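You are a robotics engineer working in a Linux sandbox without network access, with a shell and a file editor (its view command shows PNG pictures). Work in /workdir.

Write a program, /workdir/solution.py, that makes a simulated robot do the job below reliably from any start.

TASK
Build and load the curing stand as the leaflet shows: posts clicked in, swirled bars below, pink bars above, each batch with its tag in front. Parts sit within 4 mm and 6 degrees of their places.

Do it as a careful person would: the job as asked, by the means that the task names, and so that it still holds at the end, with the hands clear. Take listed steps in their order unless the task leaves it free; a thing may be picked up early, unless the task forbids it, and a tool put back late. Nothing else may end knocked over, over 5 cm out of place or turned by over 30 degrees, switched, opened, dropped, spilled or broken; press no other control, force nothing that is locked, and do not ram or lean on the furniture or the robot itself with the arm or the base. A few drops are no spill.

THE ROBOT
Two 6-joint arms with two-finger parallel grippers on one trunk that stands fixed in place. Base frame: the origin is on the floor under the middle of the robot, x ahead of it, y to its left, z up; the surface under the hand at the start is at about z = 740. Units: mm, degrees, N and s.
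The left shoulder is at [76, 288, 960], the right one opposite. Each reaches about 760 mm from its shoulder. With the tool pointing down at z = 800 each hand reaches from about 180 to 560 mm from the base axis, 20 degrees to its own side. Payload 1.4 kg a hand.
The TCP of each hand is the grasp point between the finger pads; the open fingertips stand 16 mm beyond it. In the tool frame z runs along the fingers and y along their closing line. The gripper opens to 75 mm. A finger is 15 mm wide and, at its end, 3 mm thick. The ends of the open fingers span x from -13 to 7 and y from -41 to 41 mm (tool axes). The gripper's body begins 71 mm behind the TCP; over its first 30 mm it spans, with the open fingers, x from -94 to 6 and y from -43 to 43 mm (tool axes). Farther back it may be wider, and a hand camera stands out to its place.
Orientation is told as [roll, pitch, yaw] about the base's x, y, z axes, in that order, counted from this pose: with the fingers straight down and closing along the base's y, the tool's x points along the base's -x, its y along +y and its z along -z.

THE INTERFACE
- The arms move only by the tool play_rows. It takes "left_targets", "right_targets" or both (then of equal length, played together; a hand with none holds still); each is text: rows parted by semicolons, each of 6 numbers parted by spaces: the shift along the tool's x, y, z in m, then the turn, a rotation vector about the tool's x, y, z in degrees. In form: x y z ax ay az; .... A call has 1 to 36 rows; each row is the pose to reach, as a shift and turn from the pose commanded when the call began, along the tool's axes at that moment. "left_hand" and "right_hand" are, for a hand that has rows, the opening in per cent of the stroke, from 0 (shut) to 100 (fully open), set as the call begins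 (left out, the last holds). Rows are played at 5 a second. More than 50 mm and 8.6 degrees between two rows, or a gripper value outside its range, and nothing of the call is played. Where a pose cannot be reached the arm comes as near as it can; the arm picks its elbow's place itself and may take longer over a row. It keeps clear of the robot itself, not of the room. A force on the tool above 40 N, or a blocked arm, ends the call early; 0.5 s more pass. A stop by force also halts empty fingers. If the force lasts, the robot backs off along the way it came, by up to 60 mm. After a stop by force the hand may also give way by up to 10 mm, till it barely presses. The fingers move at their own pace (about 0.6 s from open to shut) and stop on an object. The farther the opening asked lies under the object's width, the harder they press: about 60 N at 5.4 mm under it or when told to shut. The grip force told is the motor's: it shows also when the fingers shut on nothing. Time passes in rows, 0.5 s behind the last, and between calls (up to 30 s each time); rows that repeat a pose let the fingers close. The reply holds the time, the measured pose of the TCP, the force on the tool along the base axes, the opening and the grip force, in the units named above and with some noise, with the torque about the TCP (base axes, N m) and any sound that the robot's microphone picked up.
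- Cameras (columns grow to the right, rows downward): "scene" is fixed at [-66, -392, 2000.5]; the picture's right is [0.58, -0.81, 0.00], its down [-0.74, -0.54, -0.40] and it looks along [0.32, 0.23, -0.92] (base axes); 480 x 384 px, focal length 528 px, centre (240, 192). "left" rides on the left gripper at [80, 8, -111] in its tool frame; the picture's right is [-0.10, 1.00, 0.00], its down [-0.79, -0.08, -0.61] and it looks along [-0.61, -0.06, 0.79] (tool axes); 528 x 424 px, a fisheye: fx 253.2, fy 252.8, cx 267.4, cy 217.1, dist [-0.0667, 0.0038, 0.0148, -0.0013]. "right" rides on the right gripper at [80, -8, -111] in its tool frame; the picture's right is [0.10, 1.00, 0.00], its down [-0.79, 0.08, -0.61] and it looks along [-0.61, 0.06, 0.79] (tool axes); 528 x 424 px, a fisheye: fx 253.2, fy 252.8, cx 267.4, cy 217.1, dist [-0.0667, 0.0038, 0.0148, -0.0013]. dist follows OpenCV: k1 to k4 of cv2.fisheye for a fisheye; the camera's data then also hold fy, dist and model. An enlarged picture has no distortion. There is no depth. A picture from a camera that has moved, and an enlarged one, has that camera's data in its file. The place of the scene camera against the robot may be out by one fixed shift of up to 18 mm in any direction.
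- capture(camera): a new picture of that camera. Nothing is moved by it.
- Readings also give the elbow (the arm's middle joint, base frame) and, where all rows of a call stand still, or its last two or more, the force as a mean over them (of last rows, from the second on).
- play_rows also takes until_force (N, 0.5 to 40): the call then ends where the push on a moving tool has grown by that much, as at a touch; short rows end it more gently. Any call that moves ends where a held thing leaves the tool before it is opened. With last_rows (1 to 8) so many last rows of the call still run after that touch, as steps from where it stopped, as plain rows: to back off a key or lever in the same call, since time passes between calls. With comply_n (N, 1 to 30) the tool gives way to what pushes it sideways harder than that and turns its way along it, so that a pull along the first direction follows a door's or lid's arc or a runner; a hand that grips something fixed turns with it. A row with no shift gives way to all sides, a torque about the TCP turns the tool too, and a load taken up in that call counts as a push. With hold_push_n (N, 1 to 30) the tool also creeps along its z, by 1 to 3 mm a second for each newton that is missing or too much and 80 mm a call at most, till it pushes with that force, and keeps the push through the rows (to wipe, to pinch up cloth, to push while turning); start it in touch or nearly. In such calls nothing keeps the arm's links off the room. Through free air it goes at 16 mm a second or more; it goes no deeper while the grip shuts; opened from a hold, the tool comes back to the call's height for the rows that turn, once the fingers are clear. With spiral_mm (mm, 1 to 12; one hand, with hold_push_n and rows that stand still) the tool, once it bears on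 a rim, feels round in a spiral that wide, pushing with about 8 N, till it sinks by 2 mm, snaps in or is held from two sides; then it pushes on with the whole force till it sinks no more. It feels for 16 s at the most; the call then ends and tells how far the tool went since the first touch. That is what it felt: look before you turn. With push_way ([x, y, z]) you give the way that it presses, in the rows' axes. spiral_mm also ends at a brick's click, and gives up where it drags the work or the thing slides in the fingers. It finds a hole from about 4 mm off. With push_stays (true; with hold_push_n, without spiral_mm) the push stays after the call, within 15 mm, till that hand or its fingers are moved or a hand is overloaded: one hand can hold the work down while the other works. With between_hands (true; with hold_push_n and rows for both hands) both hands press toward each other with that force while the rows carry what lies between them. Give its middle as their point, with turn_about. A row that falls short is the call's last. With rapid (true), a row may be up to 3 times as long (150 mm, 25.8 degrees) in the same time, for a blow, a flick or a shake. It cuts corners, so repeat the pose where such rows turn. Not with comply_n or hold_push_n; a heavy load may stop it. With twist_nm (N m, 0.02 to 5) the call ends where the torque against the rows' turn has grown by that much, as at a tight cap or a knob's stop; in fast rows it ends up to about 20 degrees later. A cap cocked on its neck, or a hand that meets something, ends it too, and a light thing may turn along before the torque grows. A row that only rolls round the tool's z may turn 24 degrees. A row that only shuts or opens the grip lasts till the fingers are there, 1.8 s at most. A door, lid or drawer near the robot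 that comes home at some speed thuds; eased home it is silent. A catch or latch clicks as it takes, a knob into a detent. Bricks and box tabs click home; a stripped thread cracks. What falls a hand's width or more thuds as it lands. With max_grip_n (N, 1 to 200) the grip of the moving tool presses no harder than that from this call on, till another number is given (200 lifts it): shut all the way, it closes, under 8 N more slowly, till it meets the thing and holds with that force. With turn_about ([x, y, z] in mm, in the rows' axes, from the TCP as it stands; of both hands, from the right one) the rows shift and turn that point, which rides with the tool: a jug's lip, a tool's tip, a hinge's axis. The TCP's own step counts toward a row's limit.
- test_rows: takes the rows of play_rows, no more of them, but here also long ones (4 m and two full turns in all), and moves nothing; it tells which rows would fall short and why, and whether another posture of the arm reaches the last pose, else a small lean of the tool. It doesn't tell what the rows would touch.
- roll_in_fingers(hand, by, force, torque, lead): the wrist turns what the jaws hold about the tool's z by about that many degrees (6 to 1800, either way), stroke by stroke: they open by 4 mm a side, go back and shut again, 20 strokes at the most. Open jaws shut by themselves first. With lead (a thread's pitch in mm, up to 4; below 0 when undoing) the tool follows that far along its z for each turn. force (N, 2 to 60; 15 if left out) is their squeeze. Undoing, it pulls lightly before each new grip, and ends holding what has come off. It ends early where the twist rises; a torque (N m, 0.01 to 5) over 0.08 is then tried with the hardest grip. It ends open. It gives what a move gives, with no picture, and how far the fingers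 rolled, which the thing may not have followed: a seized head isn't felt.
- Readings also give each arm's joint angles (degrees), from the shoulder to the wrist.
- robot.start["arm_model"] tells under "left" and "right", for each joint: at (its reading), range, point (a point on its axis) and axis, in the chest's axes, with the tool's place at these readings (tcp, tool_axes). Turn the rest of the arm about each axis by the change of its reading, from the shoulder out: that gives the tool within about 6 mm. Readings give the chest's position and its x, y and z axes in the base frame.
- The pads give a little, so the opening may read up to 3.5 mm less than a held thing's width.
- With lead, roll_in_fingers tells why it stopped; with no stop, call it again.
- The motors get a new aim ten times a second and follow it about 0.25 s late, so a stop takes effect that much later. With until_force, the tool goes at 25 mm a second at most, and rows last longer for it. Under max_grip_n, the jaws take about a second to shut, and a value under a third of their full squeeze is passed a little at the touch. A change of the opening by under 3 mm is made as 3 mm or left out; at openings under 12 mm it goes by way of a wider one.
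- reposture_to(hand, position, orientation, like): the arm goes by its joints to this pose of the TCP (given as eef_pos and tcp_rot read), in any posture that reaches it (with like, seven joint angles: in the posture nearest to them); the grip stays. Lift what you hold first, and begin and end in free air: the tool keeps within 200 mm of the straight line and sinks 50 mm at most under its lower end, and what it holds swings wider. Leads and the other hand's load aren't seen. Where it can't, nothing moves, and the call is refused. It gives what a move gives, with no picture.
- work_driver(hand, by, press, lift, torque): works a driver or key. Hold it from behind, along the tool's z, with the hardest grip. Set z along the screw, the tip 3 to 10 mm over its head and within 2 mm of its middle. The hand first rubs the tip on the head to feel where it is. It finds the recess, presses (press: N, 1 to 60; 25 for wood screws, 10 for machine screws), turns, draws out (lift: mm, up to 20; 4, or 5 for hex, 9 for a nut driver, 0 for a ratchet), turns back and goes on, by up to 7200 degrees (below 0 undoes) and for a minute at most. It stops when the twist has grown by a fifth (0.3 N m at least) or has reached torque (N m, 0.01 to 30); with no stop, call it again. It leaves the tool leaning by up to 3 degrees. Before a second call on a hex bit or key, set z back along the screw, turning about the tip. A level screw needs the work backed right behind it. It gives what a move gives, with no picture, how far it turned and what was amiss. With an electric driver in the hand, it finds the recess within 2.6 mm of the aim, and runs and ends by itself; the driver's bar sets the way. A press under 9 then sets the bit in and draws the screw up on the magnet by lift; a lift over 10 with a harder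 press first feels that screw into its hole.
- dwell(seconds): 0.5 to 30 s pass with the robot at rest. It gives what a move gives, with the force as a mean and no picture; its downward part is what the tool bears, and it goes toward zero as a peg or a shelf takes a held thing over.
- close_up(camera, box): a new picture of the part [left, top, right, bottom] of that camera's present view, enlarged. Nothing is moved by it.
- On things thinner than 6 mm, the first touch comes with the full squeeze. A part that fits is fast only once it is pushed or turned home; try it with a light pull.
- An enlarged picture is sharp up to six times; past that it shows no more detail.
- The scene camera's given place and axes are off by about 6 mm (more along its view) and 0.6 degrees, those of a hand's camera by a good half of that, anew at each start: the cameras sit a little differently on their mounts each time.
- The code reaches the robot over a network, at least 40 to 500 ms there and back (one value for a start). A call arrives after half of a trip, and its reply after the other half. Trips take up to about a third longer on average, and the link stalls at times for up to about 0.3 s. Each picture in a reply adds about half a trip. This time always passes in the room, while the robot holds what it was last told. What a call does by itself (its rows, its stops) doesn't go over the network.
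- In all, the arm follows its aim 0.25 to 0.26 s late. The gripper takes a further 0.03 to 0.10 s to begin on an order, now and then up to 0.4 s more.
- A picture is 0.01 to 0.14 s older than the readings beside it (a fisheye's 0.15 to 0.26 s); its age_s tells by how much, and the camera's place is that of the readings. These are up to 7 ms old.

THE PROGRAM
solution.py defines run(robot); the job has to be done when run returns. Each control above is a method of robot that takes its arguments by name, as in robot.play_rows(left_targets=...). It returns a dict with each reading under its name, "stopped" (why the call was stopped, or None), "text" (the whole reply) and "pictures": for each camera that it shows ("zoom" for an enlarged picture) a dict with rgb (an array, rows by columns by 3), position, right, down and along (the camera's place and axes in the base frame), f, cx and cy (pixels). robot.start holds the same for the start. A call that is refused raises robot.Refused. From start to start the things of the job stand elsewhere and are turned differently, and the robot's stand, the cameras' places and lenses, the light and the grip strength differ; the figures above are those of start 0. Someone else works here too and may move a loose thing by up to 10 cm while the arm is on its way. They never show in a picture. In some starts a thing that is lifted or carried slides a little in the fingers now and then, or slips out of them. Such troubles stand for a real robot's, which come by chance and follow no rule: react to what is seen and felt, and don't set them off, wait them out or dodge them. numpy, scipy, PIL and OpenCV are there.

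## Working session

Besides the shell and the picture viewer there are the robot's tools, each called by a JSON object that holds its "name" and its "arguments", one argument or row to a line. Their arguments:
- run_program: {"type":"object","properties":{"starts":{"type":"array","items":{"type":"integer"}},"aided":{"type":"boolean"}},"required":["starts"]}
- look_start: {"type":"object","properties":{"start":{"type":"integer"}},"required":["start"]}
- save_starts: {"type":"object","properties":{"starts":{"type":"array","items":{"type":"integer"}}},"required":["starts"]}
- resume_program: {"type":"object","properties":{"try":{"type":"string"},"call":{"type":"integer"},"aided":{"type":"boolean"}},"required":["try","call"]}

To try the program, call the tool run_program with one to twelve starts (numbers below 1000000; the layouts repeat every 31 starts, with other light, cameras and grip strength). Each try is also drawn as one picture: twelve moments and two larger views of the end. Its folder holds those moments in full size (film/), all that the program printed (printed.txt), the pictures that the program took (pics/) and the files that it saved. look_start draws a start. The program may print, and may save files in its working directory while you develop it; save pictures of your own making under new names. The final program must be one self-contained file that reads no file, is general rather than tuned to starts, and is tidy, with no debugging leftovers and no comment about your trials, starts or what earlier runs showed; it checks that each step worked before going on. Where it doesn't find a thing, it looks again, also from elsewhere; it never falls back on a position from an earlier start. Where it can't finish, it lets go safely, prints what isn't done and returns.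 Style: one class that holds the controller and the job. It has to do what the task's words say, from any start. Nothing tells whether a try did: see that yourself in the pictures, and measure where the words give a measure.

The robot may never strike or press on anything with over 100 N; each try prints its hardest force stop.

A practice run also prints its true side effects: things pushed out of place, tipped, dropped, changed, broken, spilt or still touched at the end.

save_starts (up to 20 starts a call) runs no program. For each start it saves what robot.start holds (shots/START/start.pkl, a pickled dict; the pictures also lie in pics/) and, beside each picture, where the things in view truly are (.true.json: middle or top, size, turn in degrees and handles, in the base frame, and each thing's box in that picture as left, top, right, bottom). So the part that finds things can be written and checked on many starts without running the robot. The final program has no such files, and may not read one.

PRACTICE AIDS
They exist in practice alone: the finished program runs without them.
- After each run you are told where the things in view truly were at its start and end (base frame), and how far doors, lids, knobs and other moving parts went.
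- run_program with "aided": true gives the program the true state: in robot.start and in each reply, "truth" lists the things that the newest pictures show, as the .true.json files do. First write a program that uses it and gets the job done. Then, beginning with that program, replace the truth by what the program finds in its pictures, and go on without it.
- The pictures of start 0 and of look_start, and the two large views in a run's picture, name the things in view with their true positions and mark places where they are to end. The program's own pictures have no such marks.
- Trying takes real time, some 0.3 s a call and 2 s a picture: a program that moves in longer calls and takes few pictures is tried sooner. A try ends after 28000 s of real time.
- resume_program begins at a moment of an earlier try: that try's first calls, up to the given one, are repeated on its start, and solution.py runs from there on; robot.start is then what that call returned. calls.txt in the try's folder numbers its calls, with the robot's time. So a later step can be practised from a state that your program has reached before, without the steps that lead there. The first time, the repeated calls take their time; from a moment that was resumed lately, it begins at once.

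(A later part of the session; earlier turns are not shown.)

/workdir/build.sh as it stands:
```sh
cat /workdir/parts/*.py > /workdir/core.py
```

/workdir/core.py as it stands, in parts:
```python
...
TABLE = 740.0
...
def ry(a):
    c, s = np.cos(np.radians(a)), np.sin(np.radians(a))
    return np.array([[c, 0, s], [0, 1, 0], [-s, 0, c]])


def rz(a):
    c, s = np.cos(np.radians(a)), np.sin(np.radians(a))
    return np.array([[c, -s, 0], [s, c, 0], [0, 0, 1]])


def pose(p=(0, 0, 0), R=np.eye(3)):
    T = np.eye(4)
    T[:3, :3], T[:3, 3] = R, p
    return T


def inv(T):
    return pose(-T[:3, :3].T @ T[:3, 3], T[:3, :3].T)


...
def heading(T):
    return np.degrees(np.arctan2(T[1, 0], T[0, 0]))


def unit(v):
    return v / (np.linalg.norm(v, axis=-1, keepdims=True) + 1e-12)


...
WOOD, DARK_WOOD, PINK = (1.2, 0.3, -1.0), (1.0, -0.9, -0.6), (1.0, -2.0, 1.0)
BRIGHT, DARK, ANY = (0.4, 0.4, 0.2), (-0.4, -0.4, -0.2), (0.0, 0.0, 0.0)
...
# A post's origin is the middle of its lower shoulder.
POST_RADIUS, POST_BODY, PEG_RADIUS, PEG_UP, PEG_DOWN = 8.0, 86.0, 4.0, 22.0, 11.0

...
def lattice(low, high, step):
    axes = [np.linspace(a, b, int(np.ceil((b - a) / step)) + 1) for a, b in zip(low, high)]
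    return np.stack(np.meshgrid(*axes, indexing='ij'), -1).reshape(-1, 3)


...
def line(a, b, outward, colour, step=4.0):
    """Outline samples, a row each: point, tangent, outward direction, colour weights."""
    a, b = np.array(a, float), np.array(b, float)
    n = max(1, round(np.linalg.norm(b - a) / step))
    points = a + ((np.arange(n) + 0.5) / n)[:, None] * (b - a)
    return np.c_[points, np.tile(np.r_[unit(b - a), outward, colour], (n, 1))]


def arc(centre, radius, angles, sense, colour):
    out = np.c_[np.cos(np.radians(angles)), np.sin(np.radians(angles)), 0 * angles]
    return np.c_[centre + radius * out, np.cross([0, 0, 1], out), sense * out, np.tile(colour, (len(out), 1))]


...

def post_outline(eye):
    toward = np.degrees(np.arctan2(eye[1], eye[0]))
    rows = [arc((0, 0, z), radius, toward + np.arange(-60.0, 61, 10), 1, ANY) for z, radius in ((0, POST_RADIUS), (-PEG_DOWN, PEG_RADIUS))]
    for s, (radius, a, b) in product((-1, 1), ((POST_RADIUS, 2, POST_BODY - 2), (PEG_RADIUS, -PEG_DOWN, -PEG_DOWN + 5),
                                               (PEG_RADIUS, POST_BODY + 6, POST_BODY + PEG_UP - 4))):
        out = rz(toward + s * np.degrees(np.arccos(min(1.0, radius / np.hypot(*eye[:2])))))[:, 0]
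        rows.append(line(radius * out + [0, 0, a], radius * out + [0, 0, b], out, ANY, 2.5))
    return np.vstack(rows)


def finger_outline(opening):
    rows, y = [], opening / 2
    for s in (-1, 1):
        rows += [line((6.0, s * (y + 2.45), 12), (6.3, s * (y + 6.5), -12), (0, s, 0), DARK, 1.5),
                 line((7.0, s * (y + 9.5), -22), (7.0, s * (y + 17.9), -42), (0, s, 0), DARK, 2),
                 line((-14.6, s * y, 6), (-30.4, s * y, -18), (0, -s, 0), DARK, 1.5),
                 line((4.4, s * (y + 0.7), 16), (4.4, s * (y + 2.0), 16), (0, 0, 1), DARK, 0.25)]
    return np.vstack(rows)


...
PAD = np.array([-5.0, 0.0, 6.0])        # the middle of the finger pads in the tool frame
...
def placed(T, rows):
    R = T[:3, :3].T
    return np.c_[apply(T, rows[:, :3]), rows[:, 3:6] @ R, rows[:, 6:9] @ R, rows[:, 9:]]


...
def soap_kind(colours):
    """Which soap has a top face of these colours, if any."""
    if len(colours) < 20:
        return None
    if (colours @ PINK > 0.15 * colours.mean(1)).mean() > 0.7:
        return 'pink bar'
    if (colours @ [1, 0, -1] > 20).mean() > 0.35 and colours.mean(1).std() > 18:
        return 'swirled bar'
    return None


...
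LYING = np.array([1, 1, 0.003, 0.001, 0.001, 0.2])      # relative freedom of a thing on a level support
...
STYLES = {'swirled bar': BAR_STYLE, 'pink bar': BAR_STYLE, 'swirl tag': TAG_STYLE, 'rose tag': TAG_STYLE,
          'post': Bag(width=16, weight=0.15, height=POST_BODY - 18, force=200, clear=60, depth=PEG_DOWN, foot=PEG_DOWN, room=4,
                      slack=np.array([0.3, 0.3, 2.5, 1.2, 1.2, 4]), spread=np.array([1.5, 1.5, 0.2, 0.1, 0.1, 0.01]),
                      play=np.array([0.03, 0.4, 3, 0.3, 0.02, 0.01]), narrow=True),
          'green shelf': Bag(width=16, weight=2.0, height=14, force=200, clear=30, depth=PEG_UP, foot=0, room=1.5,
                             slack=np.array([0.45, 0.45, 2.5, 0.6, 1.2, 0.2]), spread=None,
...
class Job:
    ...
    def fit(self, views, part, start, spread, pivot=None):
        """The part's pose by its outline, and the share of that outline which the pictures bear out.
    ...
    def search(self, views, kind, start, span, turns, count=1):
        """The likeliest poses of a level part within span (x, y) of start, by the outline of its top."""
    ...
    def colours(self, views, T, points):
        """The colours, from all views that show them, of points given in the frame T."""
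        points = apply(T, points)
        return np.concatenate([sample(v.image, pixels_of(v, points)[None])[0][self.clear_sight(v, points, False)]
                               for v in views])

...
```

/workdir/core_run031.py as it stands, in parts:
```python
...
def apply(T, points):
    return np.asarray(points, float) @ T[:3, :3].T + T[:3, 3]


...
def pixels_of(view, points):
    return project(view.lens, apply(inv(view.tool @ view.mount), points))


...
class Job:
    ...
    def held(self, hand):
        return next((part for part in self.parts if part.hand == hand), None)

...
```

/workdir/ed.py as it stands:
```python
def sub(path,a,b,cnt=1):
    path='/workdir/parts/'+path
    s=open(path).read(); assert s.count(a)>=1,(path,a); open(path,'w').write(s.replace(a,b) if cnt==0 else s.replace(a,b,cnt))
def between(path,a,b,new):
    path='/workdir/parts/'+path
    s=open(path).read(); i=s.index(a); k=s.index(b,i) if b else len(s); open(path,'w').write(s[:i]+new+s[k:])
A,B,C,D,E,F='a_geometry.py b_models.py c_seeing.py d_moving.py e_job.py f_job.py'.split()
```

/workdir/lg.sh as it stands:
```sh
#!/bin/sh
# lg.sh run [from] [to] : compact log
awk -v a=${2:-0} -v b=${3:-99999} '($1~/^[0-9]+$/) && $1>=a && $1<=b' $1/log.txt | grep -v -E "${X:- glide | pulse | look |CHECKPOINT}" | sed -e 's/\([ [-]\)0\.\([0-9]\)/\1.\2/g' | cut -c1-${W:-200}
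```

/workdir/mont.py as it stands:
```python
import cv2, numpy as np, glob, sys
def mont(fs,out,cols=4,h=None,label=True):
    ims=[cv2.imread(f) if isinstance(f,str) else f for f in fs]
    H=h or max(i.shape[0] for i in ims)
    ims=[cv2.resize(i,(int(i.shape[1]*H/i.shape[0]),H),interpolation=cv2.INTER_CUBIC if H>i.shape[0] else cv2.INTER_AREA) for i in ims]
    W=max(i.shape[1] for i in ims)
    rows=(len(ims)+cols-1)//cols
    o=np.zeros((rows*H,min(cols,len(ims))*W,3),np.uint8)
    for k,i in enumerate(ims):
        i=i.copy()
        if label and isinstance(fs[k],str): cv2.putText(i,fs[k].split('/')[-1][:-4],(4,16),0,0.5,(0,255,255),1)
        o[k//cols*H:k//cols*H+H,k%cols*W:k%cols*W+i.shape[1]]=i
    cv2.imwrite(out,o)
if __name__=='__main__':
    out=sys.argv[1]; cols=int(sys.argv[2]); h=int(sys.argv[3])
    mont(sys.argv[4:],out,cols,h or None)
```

View /workdir/v/m.jpg

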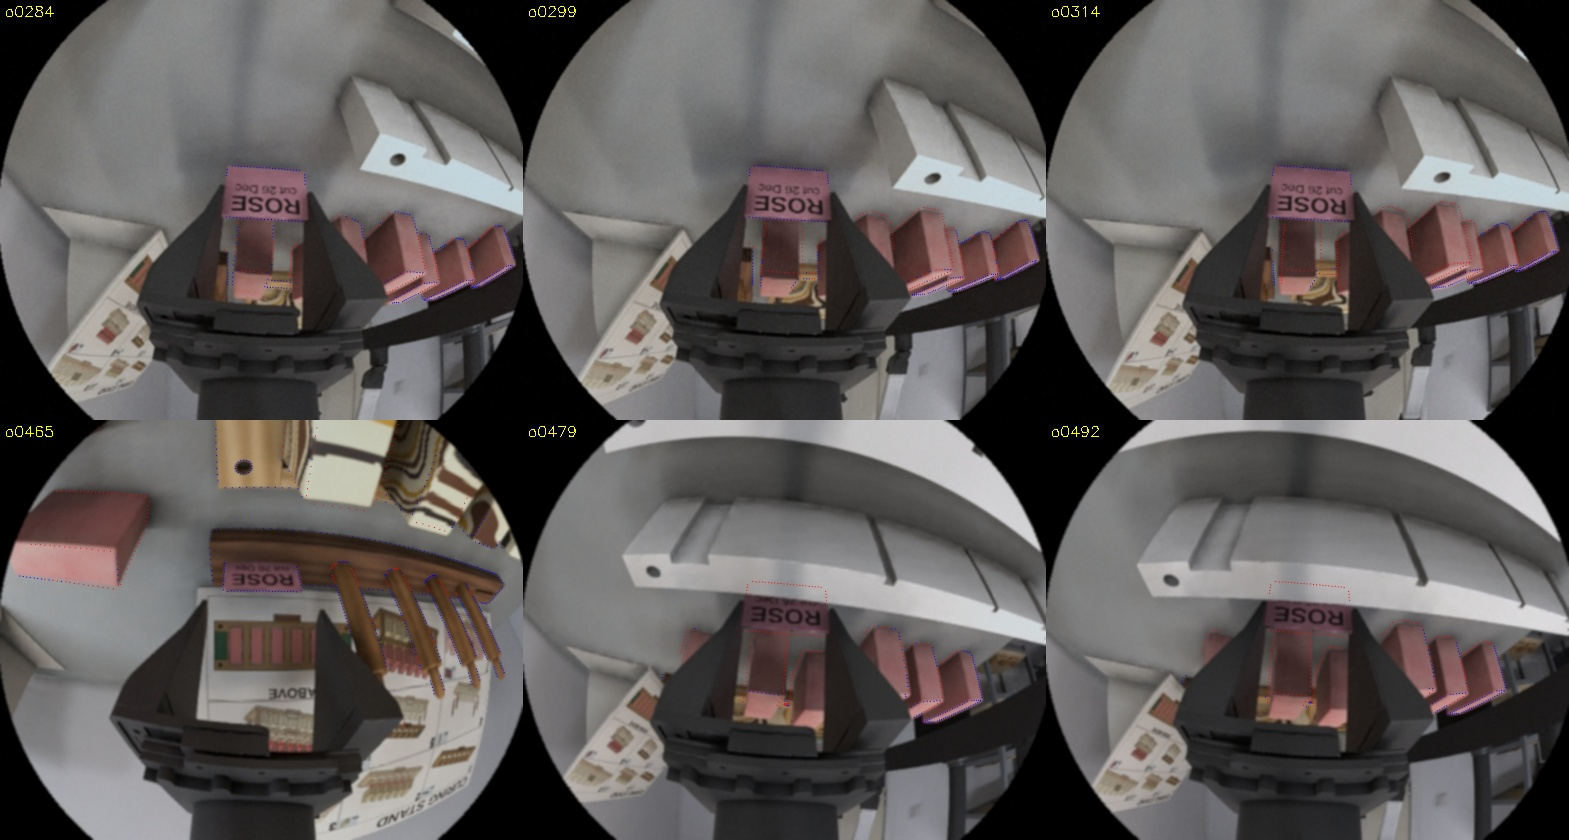

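```bash
cd /workdir && X='CHECKPOINT|pulse' W=170 sh lg.sh runs/031_start34 186 225 | grep -v ' glide ' | head -50; grep -n -E '^ *(19[5-9]|20[0-2])\b' runs/031_start34/calls.txt | cut -c1-200; echo; X='CHECKPOINT|glide' W=150 sh lg.sh runs/031_start31 15 40
```

```text
186 299 look left [473.2 -102.3 845.9] jump [.04 .29 1.01 -.07 -.20 .15] b0.99 r0.95
186 299 result swirled bar [.39 .63 .25 -.21 .95 -.61] .88
186 299 plan swirled bar 10 left turn 180 0 tilt 28.00 lean 0 at [.00 .00 13.0] open 44 spare 8
188 307 look left [372.7 227.7 826.9] jump [.29 2.14 .12 .15 .21 .25] b0.99 g0.90 r0.98
188 307 follow swirled bar 10 [-.82 .35 -.02 -.18 .04 -.93] .88
188 307 follow swirled bar 9 [-1.02 -3.5 -.53 .09 -.02 -.67] .94
188 307 trim left .9y [.81 1.28 -.40 .22 .35 1.04] st [-.02 .05 .50 -.04 -.07 -.30]
190 311 trim left 1.1x .5x [.50 -.30 .57 -.02 -.49 -.27] st [-.02 .05 .50 -.01 -.07 -.30]
190 311 at grasp [.48 -.28 .47 -.03 -.50 -.27]
191 314 closed 27.70 27.90
193 319 STOP stopped in row 5 (left hand): the held thing left the tool; the commanded pose is now the measured one [] .00
193 319 TROUBLE the swirled bar slipped out
195 324 look left [505.9 224.8 915.7] jump [.51 1.82 1.90 -.32 -.17 .32] b0.98 g1.00 r1.00
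197 327 look left [410.6 187.8 912.2] jump [-.15 -.25 -2.32 .24 .41 .04] b1.00 g1.00 r1.00
199 330 look left [290.0 189.8 914.3] jump [-.65 -.61 -.65 .19 .04 -.02] b0.99 g1.00 r0.96
199 330 bar swirled bar .95 [372.1 219.1] 85.54
199 330 bar swirled bar .94 [428.2 206.3] 85.50
199 330 bar swirled bar .93 [499.6 240.9] 84.82
199 330 bar swirled bar .89 [571.1 236.8] -72.39
199 330 plan swirled bar 12 left turn 180 0 tilt 28.00 lean 0 at [.00 .00 13.0] open 44 spare 8
202 340 look left [372.8 224.7 830.0] jump [.34 -.91 1.33 -.11 -.24 -.20] b0.99 g0.90 r0.95
202 340 follow swirled bar 12 [-.41 -.65 -.66 -.17 .08 .12] .90
202 340 follow swirled bar 10 [.14 -1.47 -.80 -.02 .04 .12] .95
202 340 trim left .9z [.57 -1.06 2.84 -.07 -.71 -.93] st [-.02 .05 .50 -.01 -.07 -.30]
204 343 trim left 1.1y .8x [.75 -.14 1.40 -.28 -.10 .17] st [-.02 .05 .50 -.01 -.05 -.30]
204 343 at grasp [.74 -.15 1.41 -.28 -.10 .18]
205 346 closed 27.70 28.80
209 358 look left [464.7 -49.7 814.2] jump [.81 1.81 -.02 -.12 -.21 -.12] b0.97 r1.00
209 358 grip swirled bar [.44 -.14 .86 -.05 -.33 .14] .84
209 358 miss [1.26 -2.06 -6.9 .03 .35 -.15]
219 372 trim left 2.9y* 1.8z* 1.9x 1.2z* 3.2y* 1.9x* 1.9y 1.7y 2.5y 1.2x .5x [-.36 .68 -.38 -.32 .24 -.11] st [.08 .06 .30 .05 -.16 -.14]
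220 372 look left [462.9 -50.4 806.3] jump [-1.18 -.98 -.75 .08 .04 -.08] b0.97 r1.00
220 372 grip swirled bar [-1.95 .02 -3.1 -.03 4.0 -.15] .89
220 372 miss [4.2 1.96 5.1 .16 -4.2 .49]
195:195 324.1 s capture
196:196 327.0 s play_rows
197:197 327.2 s capture
198:198 330.5 s play_rows
199:199 330.7 s capture
200:200 335.3 s play_rows
201:201 339.6 s play_rows
202:202 339.8 s capture

15 44 look right [338.9 -213.3 985.0] jump [5.6 -5.7 1.93 -1.19 1.33 -3.0] b1.00 g1.00 r0.97
17 49 look right [464.2 -195.4 915.5] jump [-3.4 .51 -.48 .37 .24 -.09] b1.00 r0.96
19 55 look right [489.3 -338.8 916.8] jump [-2.14 .34 .96 .38 -.29 -.30] b1.00 g0.96 r1.00
21 59 look right [358.0 -341.3 912.9] jump [-.53 -1.20 -.44 .05 .01 -.22] b1.00 g1.00 r1.00
23 62 look right [235.3 -340.0 913.8] jump [-1.40 -.55 -1.74 -.22 .01 -.10] b0.99 g1.00 r0.91
23 62 bar pink bar .93 [519.3 -411.7] 76.67
23 62 bar pink bar .86 [205.7 -378.4] 73.21
23 62 bar pink bar .82 [447.0 -377.5] -71.07
23 62 bar pink bar .80 [263.5 -380.5] -90.75
25 68 look right [265.8 -435.4 915.8] jump [-1.65 1.58 .59 .33 -.04 .07] b1.00 g1.00
27 71 look right [384.7 -434.7 916.3] jump [.76 -.94 -.15 -.12 -.12 -.07] b1.00 g1.00
29 75 look right [486.9 -434.3 912.9] jump [-.13 -.61 -.78 .18 .22 -.06] b0.99 g0.90 r1.00
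31 80 look right [454.6 -294.8 959.8] jump [-1.07 -.42 -.56 -.13 .19 .06] b1.00 g0.98 r1.00
33 83 look right [386.4 -245.4 960.9] jump [.46 -.27 .54 -.15 -.11 -.03] b1.00 g1.00 r1.00
35 86 look right [253.9 -244.8 964.2] jump [-.62 -.36 .20 -.43 -.06 -.14] b0.99 g0.99 r1.00
```

```bash
cd /workdir && cat > ld.py <<'E'
import sys,pickle; sys.path.insert(0,'/workdir')
import numpy as np,cv2,core
from core import *
np.set_printoptions(precision=2,suppress=True,linewidth=200)
def load(run,n):
    rec,snap=pickle.load(open('/workdir/runs/%s/v%04d.pkl'%(run,int(n)),'rb')); v=Bag(**rec); v.image=v.image.astype(np.float32)
    j=Job.__new__(Job); vars(j).update(snap); return j,v
E
cat > t7.py <<'E'
from ld import *
views=[load('031_start31',n)[1] for n in (19,21,23)]; j=load('031_start31',23)[0]
for p in j.parts:
    if p.kind=='pink bar': p.T=None
start=pose((410,j.bottom.T[1,3]-250,TABLE+30)); top=lattice((-35,-9,30),(35,9,30),6)
for k,T in enumerate(j.search(views,'swirled bar',start,(270,150),np.arange(-90,90,6),100)):
    if min(np.hypot(T[0,3]-x,T[1,3]-y) for x,y in((326,-400),(385,-398)))<15:
        kd=soap_kind(j.colours(views,T,top)); T2,s=j.fit(views,Bag(kind='swirled bar'),T,2.5*LYING*[1,1,1,1,1,5]); T3,s3=j.fit(views,Bag(kind='pink bar'),T,2.5*LYING*[1,1,1,1,1,5])
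        print(k,T[:2,3],heading(T),kd,T2[:2,3],heading(T2),s,T3[:2,3],s3)
E
python3 t7.py; python3 mont.py v/m.jpg 3 420 runs/031_start31/o0021.jpg runs/031_start31/o0027.jpg runs/031_start31/o0033.jpg
```

```text
3 [ 328.   -400.57] 84.0 None [ 326.68 -400.73] 84.86834071833977 0.9043847199144035 [ 326.02 -400.78] 0.6603582776826004
5 [ 384.   -398.57] 84.0 None [ 385.97 -398.57] 83.98511420752777 0.9101536769300836 [ 386.04 -398.73] 0.643683532601622
16 [ 330.   -390.57] -89.99999999999999 pink bar [ 326.69 -400.67] -94.85802897969023 0.9025307759471324 [ 326.06 -400.72] 0.6621817007832143
26 [ 326.   -410.57] 84.0 None [ 326.62 -400.79] 84.85663600583659 0.9111210472282323 [ 326.   -400.83] 0.656472680760526
35 [ 386.   -388.57] 84.0 swirled bar [ 385.98 -398.5 ] 83.98188026930113 0.9083030811727864 [ 386.06 -398.63] 0.6460644393206731
41 [ 384.   -408.57] 84.0 None [ 385.97 -398.63] 83.991268498871 0.9102685421569162 [ 386.03 -398.81] 0.6437585560698488
43 [ 338.   -400.57] -78.0 pink bar [ 333.38 -401.05] -81.23780103017187 0.3333403690547531 [ 326.5  -400.86] 0.5804642658736152
87 [ 394.   -398.57] -84.0 pink bar [ 386.   -398.56] -95.84828433936988 0.9050725156858086 [ 386.1  -398.71] 0.6364910678776431
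```

View /workdir/v/m.jpg

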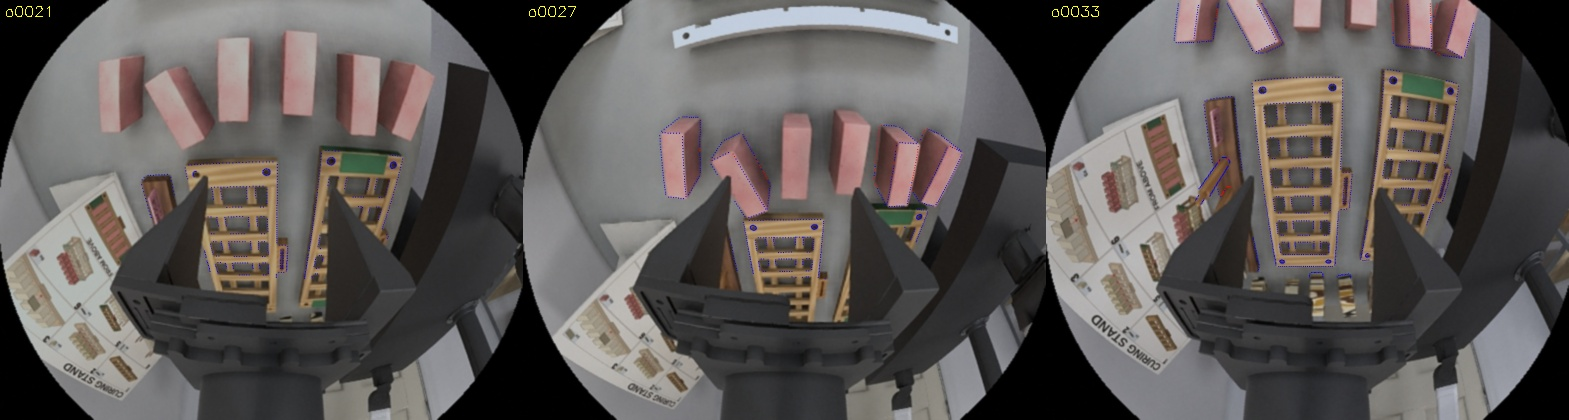

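```bash
cd /workdir && X='CHECKPOINT|pulse|close|grip| look ' W=200 sh lg.sh runs/031_start33 759 830 | head -42; K='swirb' python3 st.py runs/031_start3[34] | cut -c1-200
```

```text
759 1078 plan post 5 left turn -36.54 -27.99 tilt 29.00 lean 0 at [.00 .00 68.0] open 32 spare 8
760 1084 glide right [-1.93 -.91 .69 -.24 .34 -.00] q [-23.2 8.7 97.1 71.0 2.41 26.6] [.12 .07 -.02 -.26 .41 -.08] [-1.00 -1.00 1.00 1.00 .00 1.00]
761 1090 glide left [-2.32 -2.93 1.75 -.04 .47 -.37] q [-34.2 49.6 55.7 43.7 1.13 .31] [.33 -.41 1.28 -1.23 .23 -.09] [-1.00 -1.00 1.00 -1.00 -1.00 1.00]
762 1090 follow post 5 [-.05 -1.02 -.01 .02 -.01 -.00] .82
762 1090 trim left .7x [-1.09 -.86 1.88 .08 .41 -.18] st [-.10 -.07 -.27 .24 .07 .06]
763 1093 glide left [2.17 1.80 1.94 -.12 -.34 .27] q [-34.4 52.2 64.8 32.0 1.03 .39] [-.27 .25 -.27 .37 -.07 -.01] [1.00 1.00 1.00 -1.00 1.00 .00]
767 1098 trim left 2.2x* 1.3z* 1.3x 1.3x .8z [.47 .70 1.64 -.42 -.02 .32] st [-.08 .09 -.27 .37 .12 .09]
767 1098 at grasp [.46 .67 1.61 -.41 -.02 .33]
769 1102 glide left [2.54 -3.0 4.7 -.20 -.76 -.22] q [-34.4 50.9 62.2 35.8 1.03 .39] [.13 -.09 .93 -.10 -.17 .19] [-1.00 -1.00 -1.00 1.00 1.00 -1.00]
770 1108 glide left [1.70 2.80 -.44 -.01 -.09 .69] q [-28.5 3.0 137.9 1.44 1.27 .53] [-.53 -.07 -.18 .34 -.13 -.07] [1.00 1.00 1.00 -1.00 .00 1.00]
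772 1108 miss [-.08 -1.20 -3.2 -.41 .18 -.44]
781 1120 trim left 4.0y* 6.8y 4.8y 2.9y 1.9x 1.9x 1.7x 2.4y 1.8y .7y [-.61 -1.06 -1.25 .83 -.07 -.02] st [.02 .00 -.30 .48 .21 -.08]
783 1120 miss [.18 -1.29 1.72 -.64 -.07 -.20]
786 1124 trim left 4.3y 4.1y 2.3y .9y [-.35 -.56 -.72 .29 -.08 .12] st [.02 .00 -.30 .34 .18 -.04]
788 1124 miss [-4.1 2.13 7.1 -.38 .04 -.19]
796 1135 trim left 13.7x* 7.1x 1.9x* 5.9x* 4.1y 2.2x 1.7x 3.0y .7z [-.49 .37 -1.69 .12 .33 .08] st [.09 -.10 -.30 .22 .15 -.09]
798 1135 miss [-2.00 1.60 5.6 -.07 -.32 -.05]
804 1144 trim left 6.7x* 3.6x 3.0x 2.7x 1.4x 1.1y .9z [.51 -.24 2.07 -.23 -.43 .11] st [.09 -.20 -.27 .31 .21 -.02]
806 1144 miss [2.26 -1.50 2.86 -2.04 -3.2 -.13]
811 1151 trim left 7.5x* 2.3x* 1.9x 2.0y 1.2y .6p [1.79 -1.37 1.31 .63 .67 -.23] st [.09 -.33 -.39 .16 .12 -.02]
813 1151 miss [-1.13 .46 5.1 -1.90 -3.00 .19]
822 1163 trim left 3.8x* 3.0y* 1.5x 2.3y 2.0y 2.2y 3.5x 1.6x 1.4x .7p [.98 -1.05 -.64 .67 .82 -.16] st [.04 -.30 -.40 .15 .15 .02]
825 1165 in [-3.8 2.06 -2.61 1.13 1.65 -.13] seen [-3.7 1.85 -2.80 1.15 1.69 -.20] [-2.40 1.10 1.50]
826 1167 glide left [2.47 -1.10 1.82 -.52 -.17 -.06] q [-27.8 4.5 137.8 -.31 .30 .26] [-.27 .04 .36 .09 .50 -.04] [1.00 1.00 -1.00 1.00 -1.00 1.00]
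826 1167 down [2.67 -1.99 -.18 -.53 -.15 -.05] [-5.5 2.70 .10]
827 1169 press 10 [-4.7 .83 -5.2 .09 1.20 -.10] [.00 -1.10 6.9] False
828 1170 press 17 [-7.5 1.69 -7.2 .29 1.76 -.05] [-.20 -.70 14.4] False
829 1172 press 21 [-9.1 2.02 -8.2 .31 1.98 -.11] [-.30 -.20 18.0] False
830 1174 press 25 [-14.0 3.6 -12.7 .65 2.80 -.16] [-.10 -.20 19.9] False
runs/031_start33
 23 swirb12R t35 t14 L1 p0 | in  | dn  | res  
 26 swirb12R t28 t12 L1 p0 | in  | dn  | res  
 29 swirb12L t20 t134 L13 p37 | in -1.8,1.0,-3 -0.1,-0.0,2 0.8,1.2,1 0.9,0.8,-4 | dn 7 1 -0 | res 1,1,-0 0.94 
 105 swirb12R t10 t114 L24 p26 | in -2.3,-0.7,-2 -2.7,-0.8,-3 -2.2,-1.0,-3 -1.4,0.4,-2 -2.4,-0.2,-2 0.3,-1.4,-2 -1.9,0.3,-2 -1.5,-1.7,-1 -0.3,-0.4,-3 | dn 3 0 2 -1 -1 | res -1,-1,-0 0.98 
 198 swirb7L t28 t104 L14 p42 | in -4.0,-0.5,2 -1.1,0.6,1 0.2,-1.2,-4 | dn -4 | res 0,0,-0 0.94 
 273 swirb11L t20 t38 L5 p4 | in -1.4,0.8,-4 | dn -0 | res 0,-1,-0 0.82 
 294 swirb10L t10 t44 L5 p8 | in -1.0,0.6,-2 -1.8,1.2,-6 | dn -0 | res -1,2,-0 0.88 
 320 swirb8L t10 t106 L21 p33 | in 0.0,0.3,-1 -0.6,0.1,-1 -1.0,0.9,-2 -0.6,0.7,-2 -1.0,1.3,-2 0.0,0.5,-2 -0.7,1.6,-1 -1.1,-1.0,-3 | dn -1 | res 1,1,0 0.92 
 406 swirb9L t10 t41 L5 p8 | in 0.2,0.1,-3 | dn 1 | res 0,-0,-0 0.93 
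 759 post5L t29 t330 L25 p181 | in -3.7,1.9,-3 -3.0,1.8,3 -7.3,3.7,-1 -9.0,4.5,-0 4.6,-3.0,5 0.7,0.6,-1 1.9,-0.7,-2 2.7,-1.5,-6 | dn -0 0 | res  SHORT SHORT SHORT SHORT SHORT SHORT STOP stopped in row
runs/031_start34
 23 swirb7R t28 t58 L7 p13 | in -1.3,-0.2,-7 | dn 0 | res 0,-1,0 0.88 
 58 swirb11L t35 t177 L14 p94 | in -0.9,2.9,-4 -0.3,0.1,-7 | dn -0 -0 | res 0,1,0 0.88 
 186 swirb10L t28 t31 L4 p1 | in  | dn  | res  STOP stopped in row 5 (left hand): the held TROUBLE the swirled bar slipped out
 199 swirb12L t28 t58 L5 p17 | in -1.6,1.5,-8 | dn -1 | res 0,-1,-0 0.94 
 234 swirb10L t20 t52 L6 p13 | in -1.6,-0.5,-2 -1.2,0.2,-4 | dn -0 | res -0,1,-0 0.94 
 267 swirb9L t10 t59 L9 p14 | in -1.5,-0.6,-2 -0.8,0.4,-0 -1.0,0.3,-4 | dn -0 | res -2,-0,-0 0.99 
 307 swirb8L t20 t87 L18 p19 | in -1.4,-0.0,-1 -0.9,-0.4,-2 -0.9,-0.4,-2 0.8,0.9,-1 -2.0,0.6,-1 -0.6,0.5,-2 -1.8,1.5,-5 | dn -1 | res 0,-0,-0 0.91 
 462 roset20R t20 t194 L29 p83 | in 3.3,0.1,4 5.7,-1.8,5 8.4,-1.7,7 9.4,-0.4,27 15.2,-2.6,39 | dn  | res  STOP stopped in row 6 (right hand): the force TROUBLE the right hand was stopped: stopped in r
```

```bash
cd /workdir && X='CHECKPOINT|pulse|glide|trim' W=140 sh lg.sh runs/031_start33 770 813 | head -30; python3 mont.py v/m.jpg 4 380 runs/031_start33/o0771.jpg runs/031_start33/o0787.jpg runs/031_start33/z0772.png runs/031_start33/z0788.png runs/031_start33/o0797.jpg  runs/031_start33/o0805.jpg runs/031_start33/z0798.png runs/031_start33/z0806.png
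```

```text
771 1108 look left [355.0 142.0 848.6] jump [-1.27 -1.55 .08 .08 .01 -.40] b0.97 g1.00
771 1108 grip post [.32 .01 -2.33 .27 -.14 .04] .89
772 1108 close [.11 .21 -.02 .12 -.06 .02] .97 [-.76 .53 -.01] .99 [-.16 .25 .28]
772 1108 miss [-.08 -1.20 -3.2 -.41 .18 -.44]
782 1120 look left [353.6 142.5 844.2] jump [.42 1.09 -.07 -.05 .06 .21] b0.97 g1.00
782 1120 grip post [-.11 -.29 -.37 -.13 .07 -.02] .86
783 1120 close [.04 .11 .16 .02 -.01 .00] .90 [.10 .07 .00] .99 [-.33 .01 .27]
783 1120 miss [.18 -1.29 1.72 -.64 -.07 -.20]
787 1124 look left [354.2 141.4 844.8] jump [.11 .29 -.25 .04 .05 .09] b0.95 g1.00
787 1124 grip post [.50 -.51 -5.8 -.07 .04 -.01] .82
788 1124 close [.12 .20 -.14 .10 -.05 .01] .78 [.13 .05 .00] .99 [-.31 .14 .44]
788 1124 miss [-4.1 2.13 7.1 -.38 .04 -.19]
797 1135 look left [353.3 142.2 850.3] jump [-.01 -.31 .15 -.03 .02 -.02] b0.97 g1.00
797 1135 grip post [.29 -.44 -4.1 -.04 .02 -.01] .78
798 1135 close [.11 .22 .06 .02 -.01 .00] .73 [.12 .06 .00] .97 [-.10 .20 .20]
798 1135 miss [-2.00 1.60 5.6 -.07 -.32 -.05]
805 1144 look left [354.1 142.0 857.7] jump [-.12 -.17 .06 -.01 -.05 -.03] b0.96 g1.00
805 1144 grip post [.85 -.75 -8.6 -.07 .04 -.01] .57
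805 1144 grip post [-4.4 2.53 -4.2 2.21 3.8 .03] .71
806 1144 close [.17 .29 -.39 .09 -.05 .01] .72 [.12 .10 .00] .96 [-.10 .13 .11]
806 1144 miss [2.26 -1.50 2.86 -2.04 -3.2 -.13]
812 1151 look left [354.2 141.9 860.3] jump [.02 .03 -.05 -.00 -.01 .03] b0.96 g1.00
812 1151 grip post [.56 -.55 -7.3 -.02 .01 -.00] .57
812 1151 grip post [-2.02 .84 -5.6 1.23 2.34 .01] .63
813 1151 close [.14 .25 -.03 .08 -.05 .01] .65 [.06 .13 .00] .95 [-.10 .09 .15]
813 1151 miss [-1.13 .46 5.1 -1.90 -3.00 .19]
```

View /workdir/v/m.jpg

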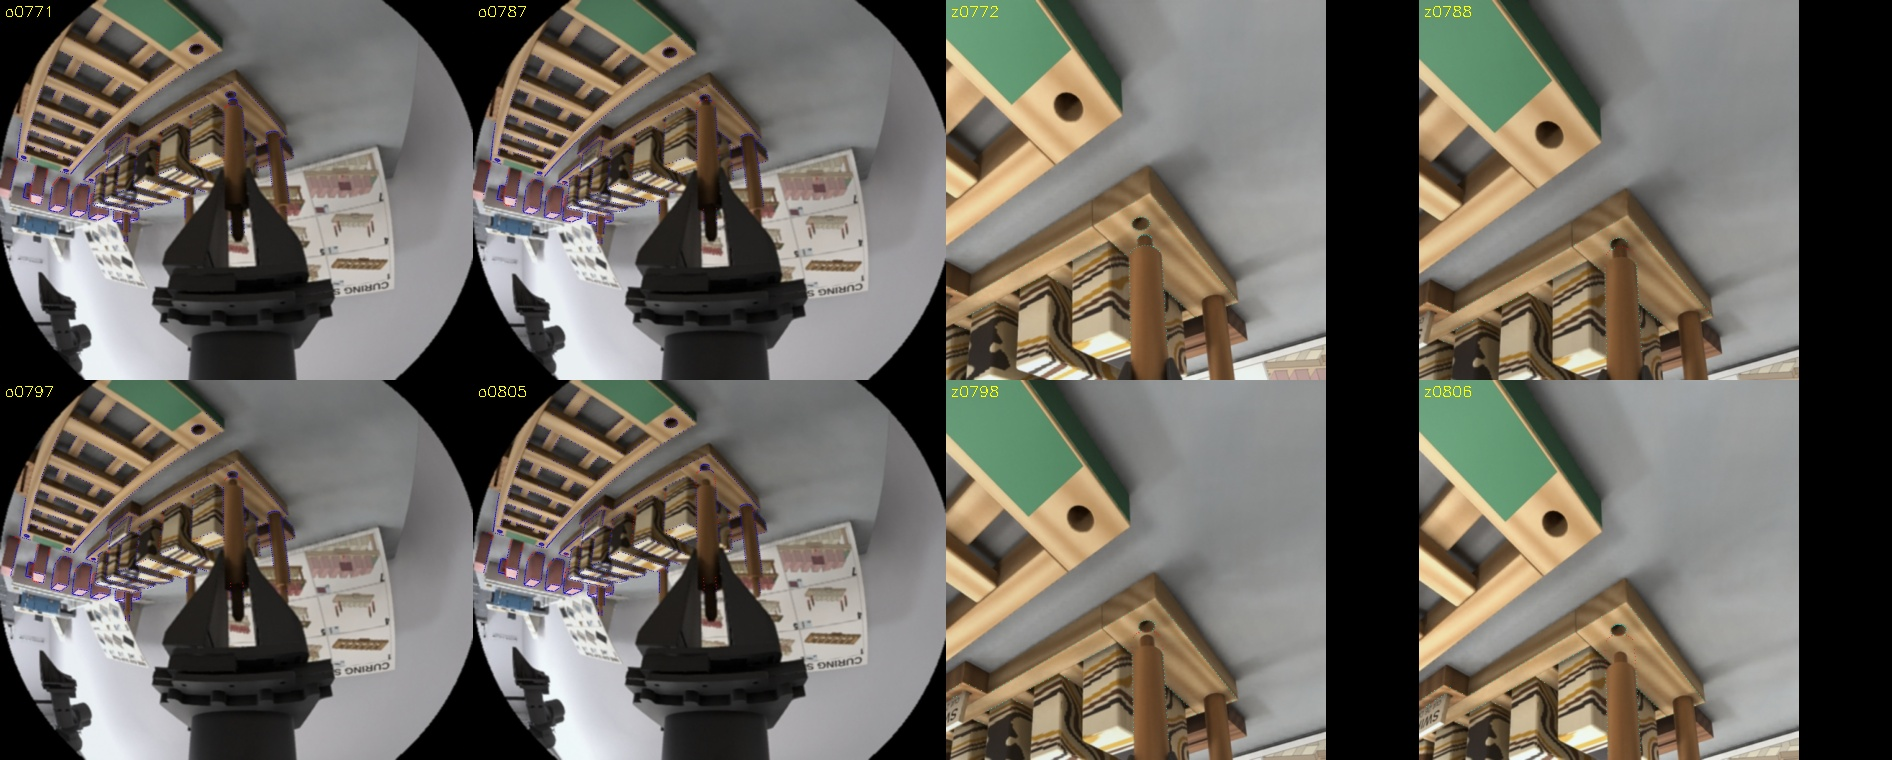

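```bash
cd /workdir && cat > t8.py <<'E'
from ld import *
tiles=[]
for run,n in (('031_start33',771),('031_start32',544),('031_start37',None),('031_start38',None),('031_start38',None),('031_start33',None)):
    if n is None:
        L=[int(l.split()[0]) for l in open('runs/%s/log.txt'%run) if ' grip post' in l]
        n=L[0] if run!='031_start38' else L[[8,-4][len(tiles)-3]]
        if run=='031_start33': n=[x for x in L if x>612][0]
    j,v=load(run,n); part=j.held(v.hand); T=v.tool@part.grip
    u=pixels_of(v,apply(T,(0,0,85))); half,sc=75,3.4; x0,y0=(u-half).astype(int)
    g=np.clip(255*(v.image/255)**.6,0,255).astype(np.uint8)
    im=cv2.warpAffine(g[:,:,::-1].copy(),np.float32([[sc,0,-x0*sc+(sc-1)/2],[0,sc,-y0*sc+(sc-1)/2]]),(int(2*half*sc),)*2,flags=cv2.INTER_CUBIC)
    for z,r in((86,8),(108,4),(86,4)):
        for q in pixels_of(v,apply(T,arc((0,0,z),r,np.arange(0,360.,20),1,ANY)[:,:3])):
            x,y=((q-(x0,y0)+.5)*sc).astype(int); im[y-1:y+1,x-1:x+1]=(255,255,0)
    print(run,n,apply(inv(T),(v.tool@v.mount)[:3,3]))
    tiles.append(im)
cv2.imwrite('v/m.jpg',np.vstack([np.hstack(tiles[:3]),np.hstack(tiles[3:])]))
E
python3 t8.py
```

```text
031_start33 771 [-138.48   11.38  135.76]
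031_start32 544 [-129.36    7.92  150.9 ]
031_start37 476 [-123.94    9.82  151.11]
031_start38 344 [-110.1    -7.08  164.19]
031_start38 1053 [-132.04   -7.35  129.44]
031_start33 626 [-113.58   -8.82  164.83]
```

View /workdir/v/m.jpg

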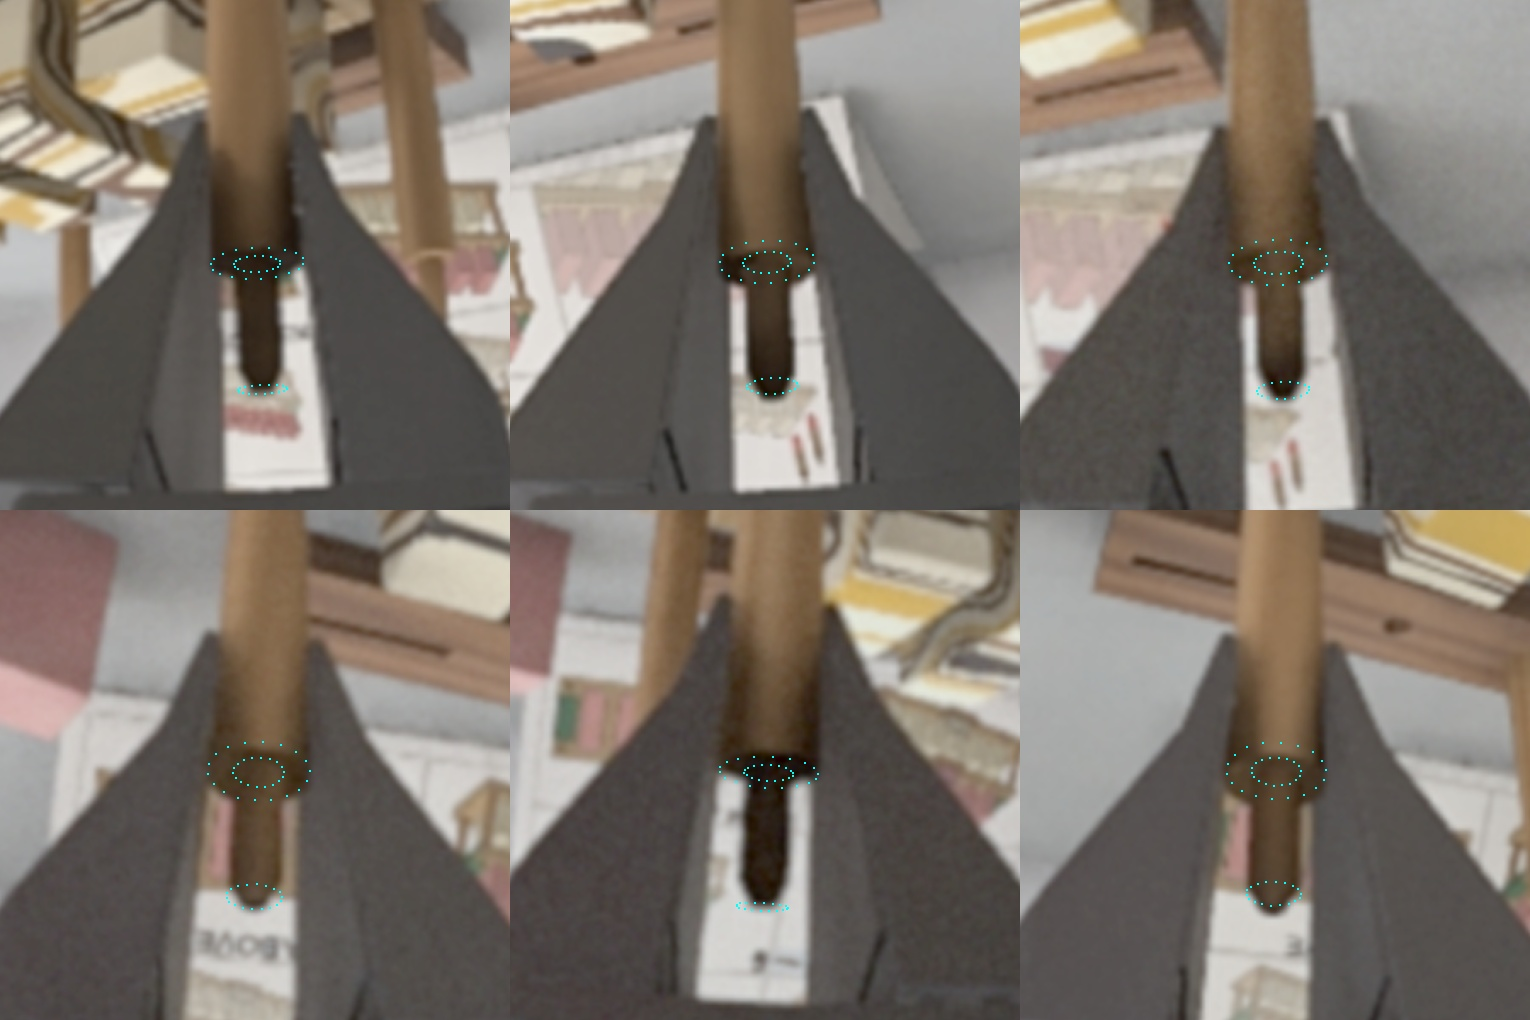

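```bash
cd /workdir && grep -E ' (in|down|press) ' runs/031_start33/log.txt | awk '$1>612 && $1<759' | sed -e 's/\([ [-]\)0\.\([0-9]\)/\1.\2/g' | cut -c1-130 | head -32;  grep -E ' (in|down|press) ' runs/031_start38/log.txt | awk '($1>282 && $1<415) || ($1>415 && $1<460)' | sed -e 's/\([ [-]\)0\.\([0-9]\)/\1.\2/g' | cut -c1-130 | head -30
```

```text
642 939 in [-1.53 -.14 -4.3 .03 .26 .10] seen [-1.11 -.01 -3.1 -.03 .23 .09] [-3.5 -1.10 2.40]
643 942 down [-1.26 -.25 6.0 .09 -.01 -.25] [-8.7 -2.60 2.50]
644 943 down [-.69 -.14 5.3 .14 -.09 .05] [1.50 .60 10.7]
645 945 press 10 [-1.93 .13 5.1 .06 .09 .05] [-3.0 -2.00 7.9] False
646 947 press 17 [-2.66 -.43 3.7 .08 .31 -.02] [2.40 .10 16.2] False
647 948 press 21 [-3.6 -.39 2.87 -.08 .47 .05] [1.90 .50 19.5] False
648 950 press 25 [-6.7 -1.66 .61 -.26 .92 -.05] [.20 .50 21.5] False
649 952 press 29 [-7.6 -1.23 -.45 -.24 1.15 .08] [3.2 .70 26.0] False
650 953 press 33 [-10.0 -2.87 -4.8 -.49 1.80 -.02] [2.40 1.10 27.7] False
683 987 in [-.94 -.48 -3.9 -.17 .11 -.01] seen [-.89 -.29 -3.0 -.20 .08 .04] [-4.1 -.80 3.3]
684 989 down [-.67 -1.53 6.0 -.00 -.11 -.11] [-9.8 -3.1 2.90]
685 991 down [-.93 .71 5.4 -.00 -.11 .19] [-1.00 -.50 9.7]
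686 993 press 10 [-1.54 -.23 5.1 -.17 .04 .06] [-1.00 -1.20 8.7] False
687 994 press 17 [-2.35 -.72 3.7 -.11 .17 .09] [2.00 -.70 16.0] False
688 996 press 21 [-3.2 -.64 2.83 -.18 .35 .09] [2.00 .10 19.2] False
689 998 press 25 [-5.3 -.97 1.43 -.33 .72 .09] [-.40 -.40 21.5] False
690 999 press 29 [-7.4 -1.73 -.48 -.44 1.00 .09] [1.40 -.10 25.3] False
691 1001 press 33 [-9.6 -3.0 -4.6 -.65 1.55 -.01] [4.2 .90 28.7] False
750 1064 in [-1.22 -.49 -4.7 -.19 .42 .16] seen [-1.13 -.09 -3.7 -.30 .39 .23] [-3.7 -2.20 1.70]
751 1066 down [3.5 1.80 4.3 .31 -.75 -.15] [-8.7 -2.70 1.60]
752 1068 down [2.41 .64 -5.8 .12 -.50 -.07] [-1.30 .20 3.2]
753 1069 press 10 [1.75 .62 -7.1 .05 -.31 -.07] [.40 .30 7.2] False
754 1071 press 17 [.82 -.12 -8.6 .07 -.09 -.14] [-1.30 .10 13.5] False
755 1072 press 21 [.07 .05 -10.6 -.01 .09 -.14] [1.10 .20 17.8] True
316 659 in [.14 .22 -4.0 .32 -.03 -.49] seen [.53 .13 -3.1 .39 .02 -.47] [-1.70 .40 2.40]
317 663 down [.84 -.28 .05 .01 -.30 -.04] [-7.6 3.9 1.70]
318 665 press 10 [-.24 .77 -1.19 .21 -.06 -.10] [2.40 -.90 8.9] False
319 667 press 17 [-1.57 2.23 -2.72 .49 .15 -.10] [-1.00 -.80 16.1] False
320 669 press 21 [-3.5 3.5 -4.9 .81 .44 -.11] [-2.80 1.90 19.2] True
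390 791 in [-1.06 .03 -1.16 .47 .51 -1.23] seen [-.94 -.06 -.32 .45 .45 -1.17] [-2.50 .00 4.4]
403 809 in [-.01 .37 -3.1 .45 .31 -.96] seen [.26 -.35 -2.46 .46 .27 -.95] [-3.1 -.40 3.2]
406 813 in [-.09 .74 -3.9 .31 .29 -.90] seen [.49 -.34 -3.4 .42 .27 -.96] [-4.8 -.70 3.5]
407 817 down [-.18 1.63 6.3 .20 -.29 .19] [-9.1 -1.70 3.8]
408 820 down [1.60 -.97 -5.2 .13 -.49 -.24] [.20 -.10 4.8]
409 822 press 10 [.61 -.07 -6.2 .20 -.28 -.11] [-2.80 .10 7.0] False
410 824 press 17 [.14 -.94 -7.4 .07 -.09 -.14] [-1.20 .40 13.8] False
411 826 press 21 [-.32 -.52 -9.0 .16 .02 -.11] [-.60 1.20 17.5] True
```

```bash
cd /workdir && cat > /tmp/e1.py <<'E'
import sys; sys.path.insert(0,'/workdir')
from ed import *
between(B,"def post_outline(eye):","def finger_outline",'''def post_outline(eye):
    """Both shoulders, the sides, the flat end of the lower peg and the round end of the upper one."""
    toward, ball = np.degrees(np.arctan2(eye[1], eye[0])), np.array([0, 0, POST_BODY + PEG_UP - TIP_RADIUS])
    rows = [arc((0, 0, z), radius, toward + np.arange(-60.0, 61, 10), 1, ANY) for z, radius in ((0, POST_RADIUS), (-PEG_DOWN, PEG_RADIUS))]
    for s in (-1, 1):
        rows.append(arc((0, 0, POST_BODY), POST_RADIUS, toward + s * np.arange(130.0, 149, 3), 1, DARK))
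        for radius, a, b in ((POST_RADIUS, 2, POST_BODY - 2), (PEG_RADIUS, -PEG_DOWN, -PEG_DOWN + 5), (TIP_RADIUS, POST_BODY + 6, ball[2])):
            out = rz(toward + s * np.degrees(np.arccos(min(1.0, radius / np.hypot(*eye[:2])))))[:, 0]
            rows.append(line(radius * out + [0, 0, a], radius * out + [0, 0, b], out, ANY, 2.5))
    facing = rz(toward) @ ry(np.degrees(np.arccos(unit(eye - ball)[2])))
    return np.vstack(rows + [placed(pose(ball, facing), arc(0, TIP_RADIUS, np.arange(120.0, 241, 7.5), 1, DARK))])


''')
sub(B,"POST_RADIUS, POST_BODY, PEG_RADIUS, PEG_UP, PEG_DOWN = 8.0, 86.0, 4.0, 22.0, 11.0","POST_RADIUS, POST_BODY, PEG_RADIUS, TIP_RADIUS, PEG_UP, PEG_DOWN = 8.0, 86.0, 4.0, 3.4, 23.5, 11.0")
sub(B,"colours @ PINK > 0.15 * colours.mean(1)","colours @ PINK > 0.07 * colours.mean(1)")
E
python3 /tmp/e1.py && sh build.sh && cat > t9.py <<'E'
from ld import *
import core
full=core.post_outline
def sel(f):
    def g(eye):
        r=full(eye); return r[f(r)]
    return g
for run in ('031_start32','031_start33','031_start37','031_start38'):
    L=[l.split() for l in open('runs/%s/log.txt'%run)]
    first=[];new=False
    for w in L:
        if w[2:3]==['closed']: new=True
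        if w[2:4]==['grip','post'] and new: first.append(int(w[0])); new=False
    for n in first:
        j,v=load(run,n); part=j.held(v.hand); T0=v.tool@part.grip; out=[]
        for f in (lambda r:r[:,2]>-99,lambda r:r[:,2]<85,lambda r:(r[:,2]>1)&(r[:,2]<100),lambda r:(r[:,2]>1)&(abs(r[:,2]-86)>.1)):
            core.post_outline=sel(f)
            T,s=j.fit([v],part,T0,STYLES['post'].play,apply(v.tool,PAD)); out.append('%5.1f %.2f'%((inv(T0)@T)[2,3],s))
        print(run,n,'all/low/shoulder/tip',' | '.join(out),'pad z %.1f'%apply(inv(part.grip),PAD)[2])
E
python3 t9.py
```

```text
031_start32 544 all/low/shoulder/tip   0.6 0.92 |  -0.2 0.93 |   1.4 0.88 |   0.7 0.92 pad z 71.0
031_start33 497 all/low/shoulder/tip  -0.8 0.93 |   0.1 0.90 |  -0.3 0.91 |  -1.3 0.93 pad z 70.7
031_start33 626 all/low/shoulder/tip   1.5 0.89 |   0.0 0.90 |   2.2 0.92 |   1.5 0.92 pad z 75.0
031_start33 771 all/low/shoulder/tip  -0.6 0.91 |   0.0 0.87 |   0.3 0.87 |  -0.9 0.94 pad z 72.0
031_start37 476 all/low/shoulder/tip  -0.0 0.95 |   0.1 0.93 |   0.7 0.97 |  -0.2 0.98 pad z 73.6
031_start38 293 all/low/shoulder/tip  -0.9 0.90 |   0.1 0.92 |  -0.8 0.96 |  -1.8 0.95 pad z 68.5
031_start38 336 all/low/shoulder/tip   0.2 0.90 |   0.2 0.84 |   0.8 0.91 |  -0.0 0.93 pad z 73.6
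031_start38 424 all/low/shoulder/tip   1.5 0.89 |   0.4 0.86 |   2.0 0.99 |   1.4 0.99 pad z 73.8
031_start38 936 all/low/shoulder/tip   0.3 0.76 |   0.2 0.67 |   0.8 0.80 |   0.1 0.80 pad z 70.5
```

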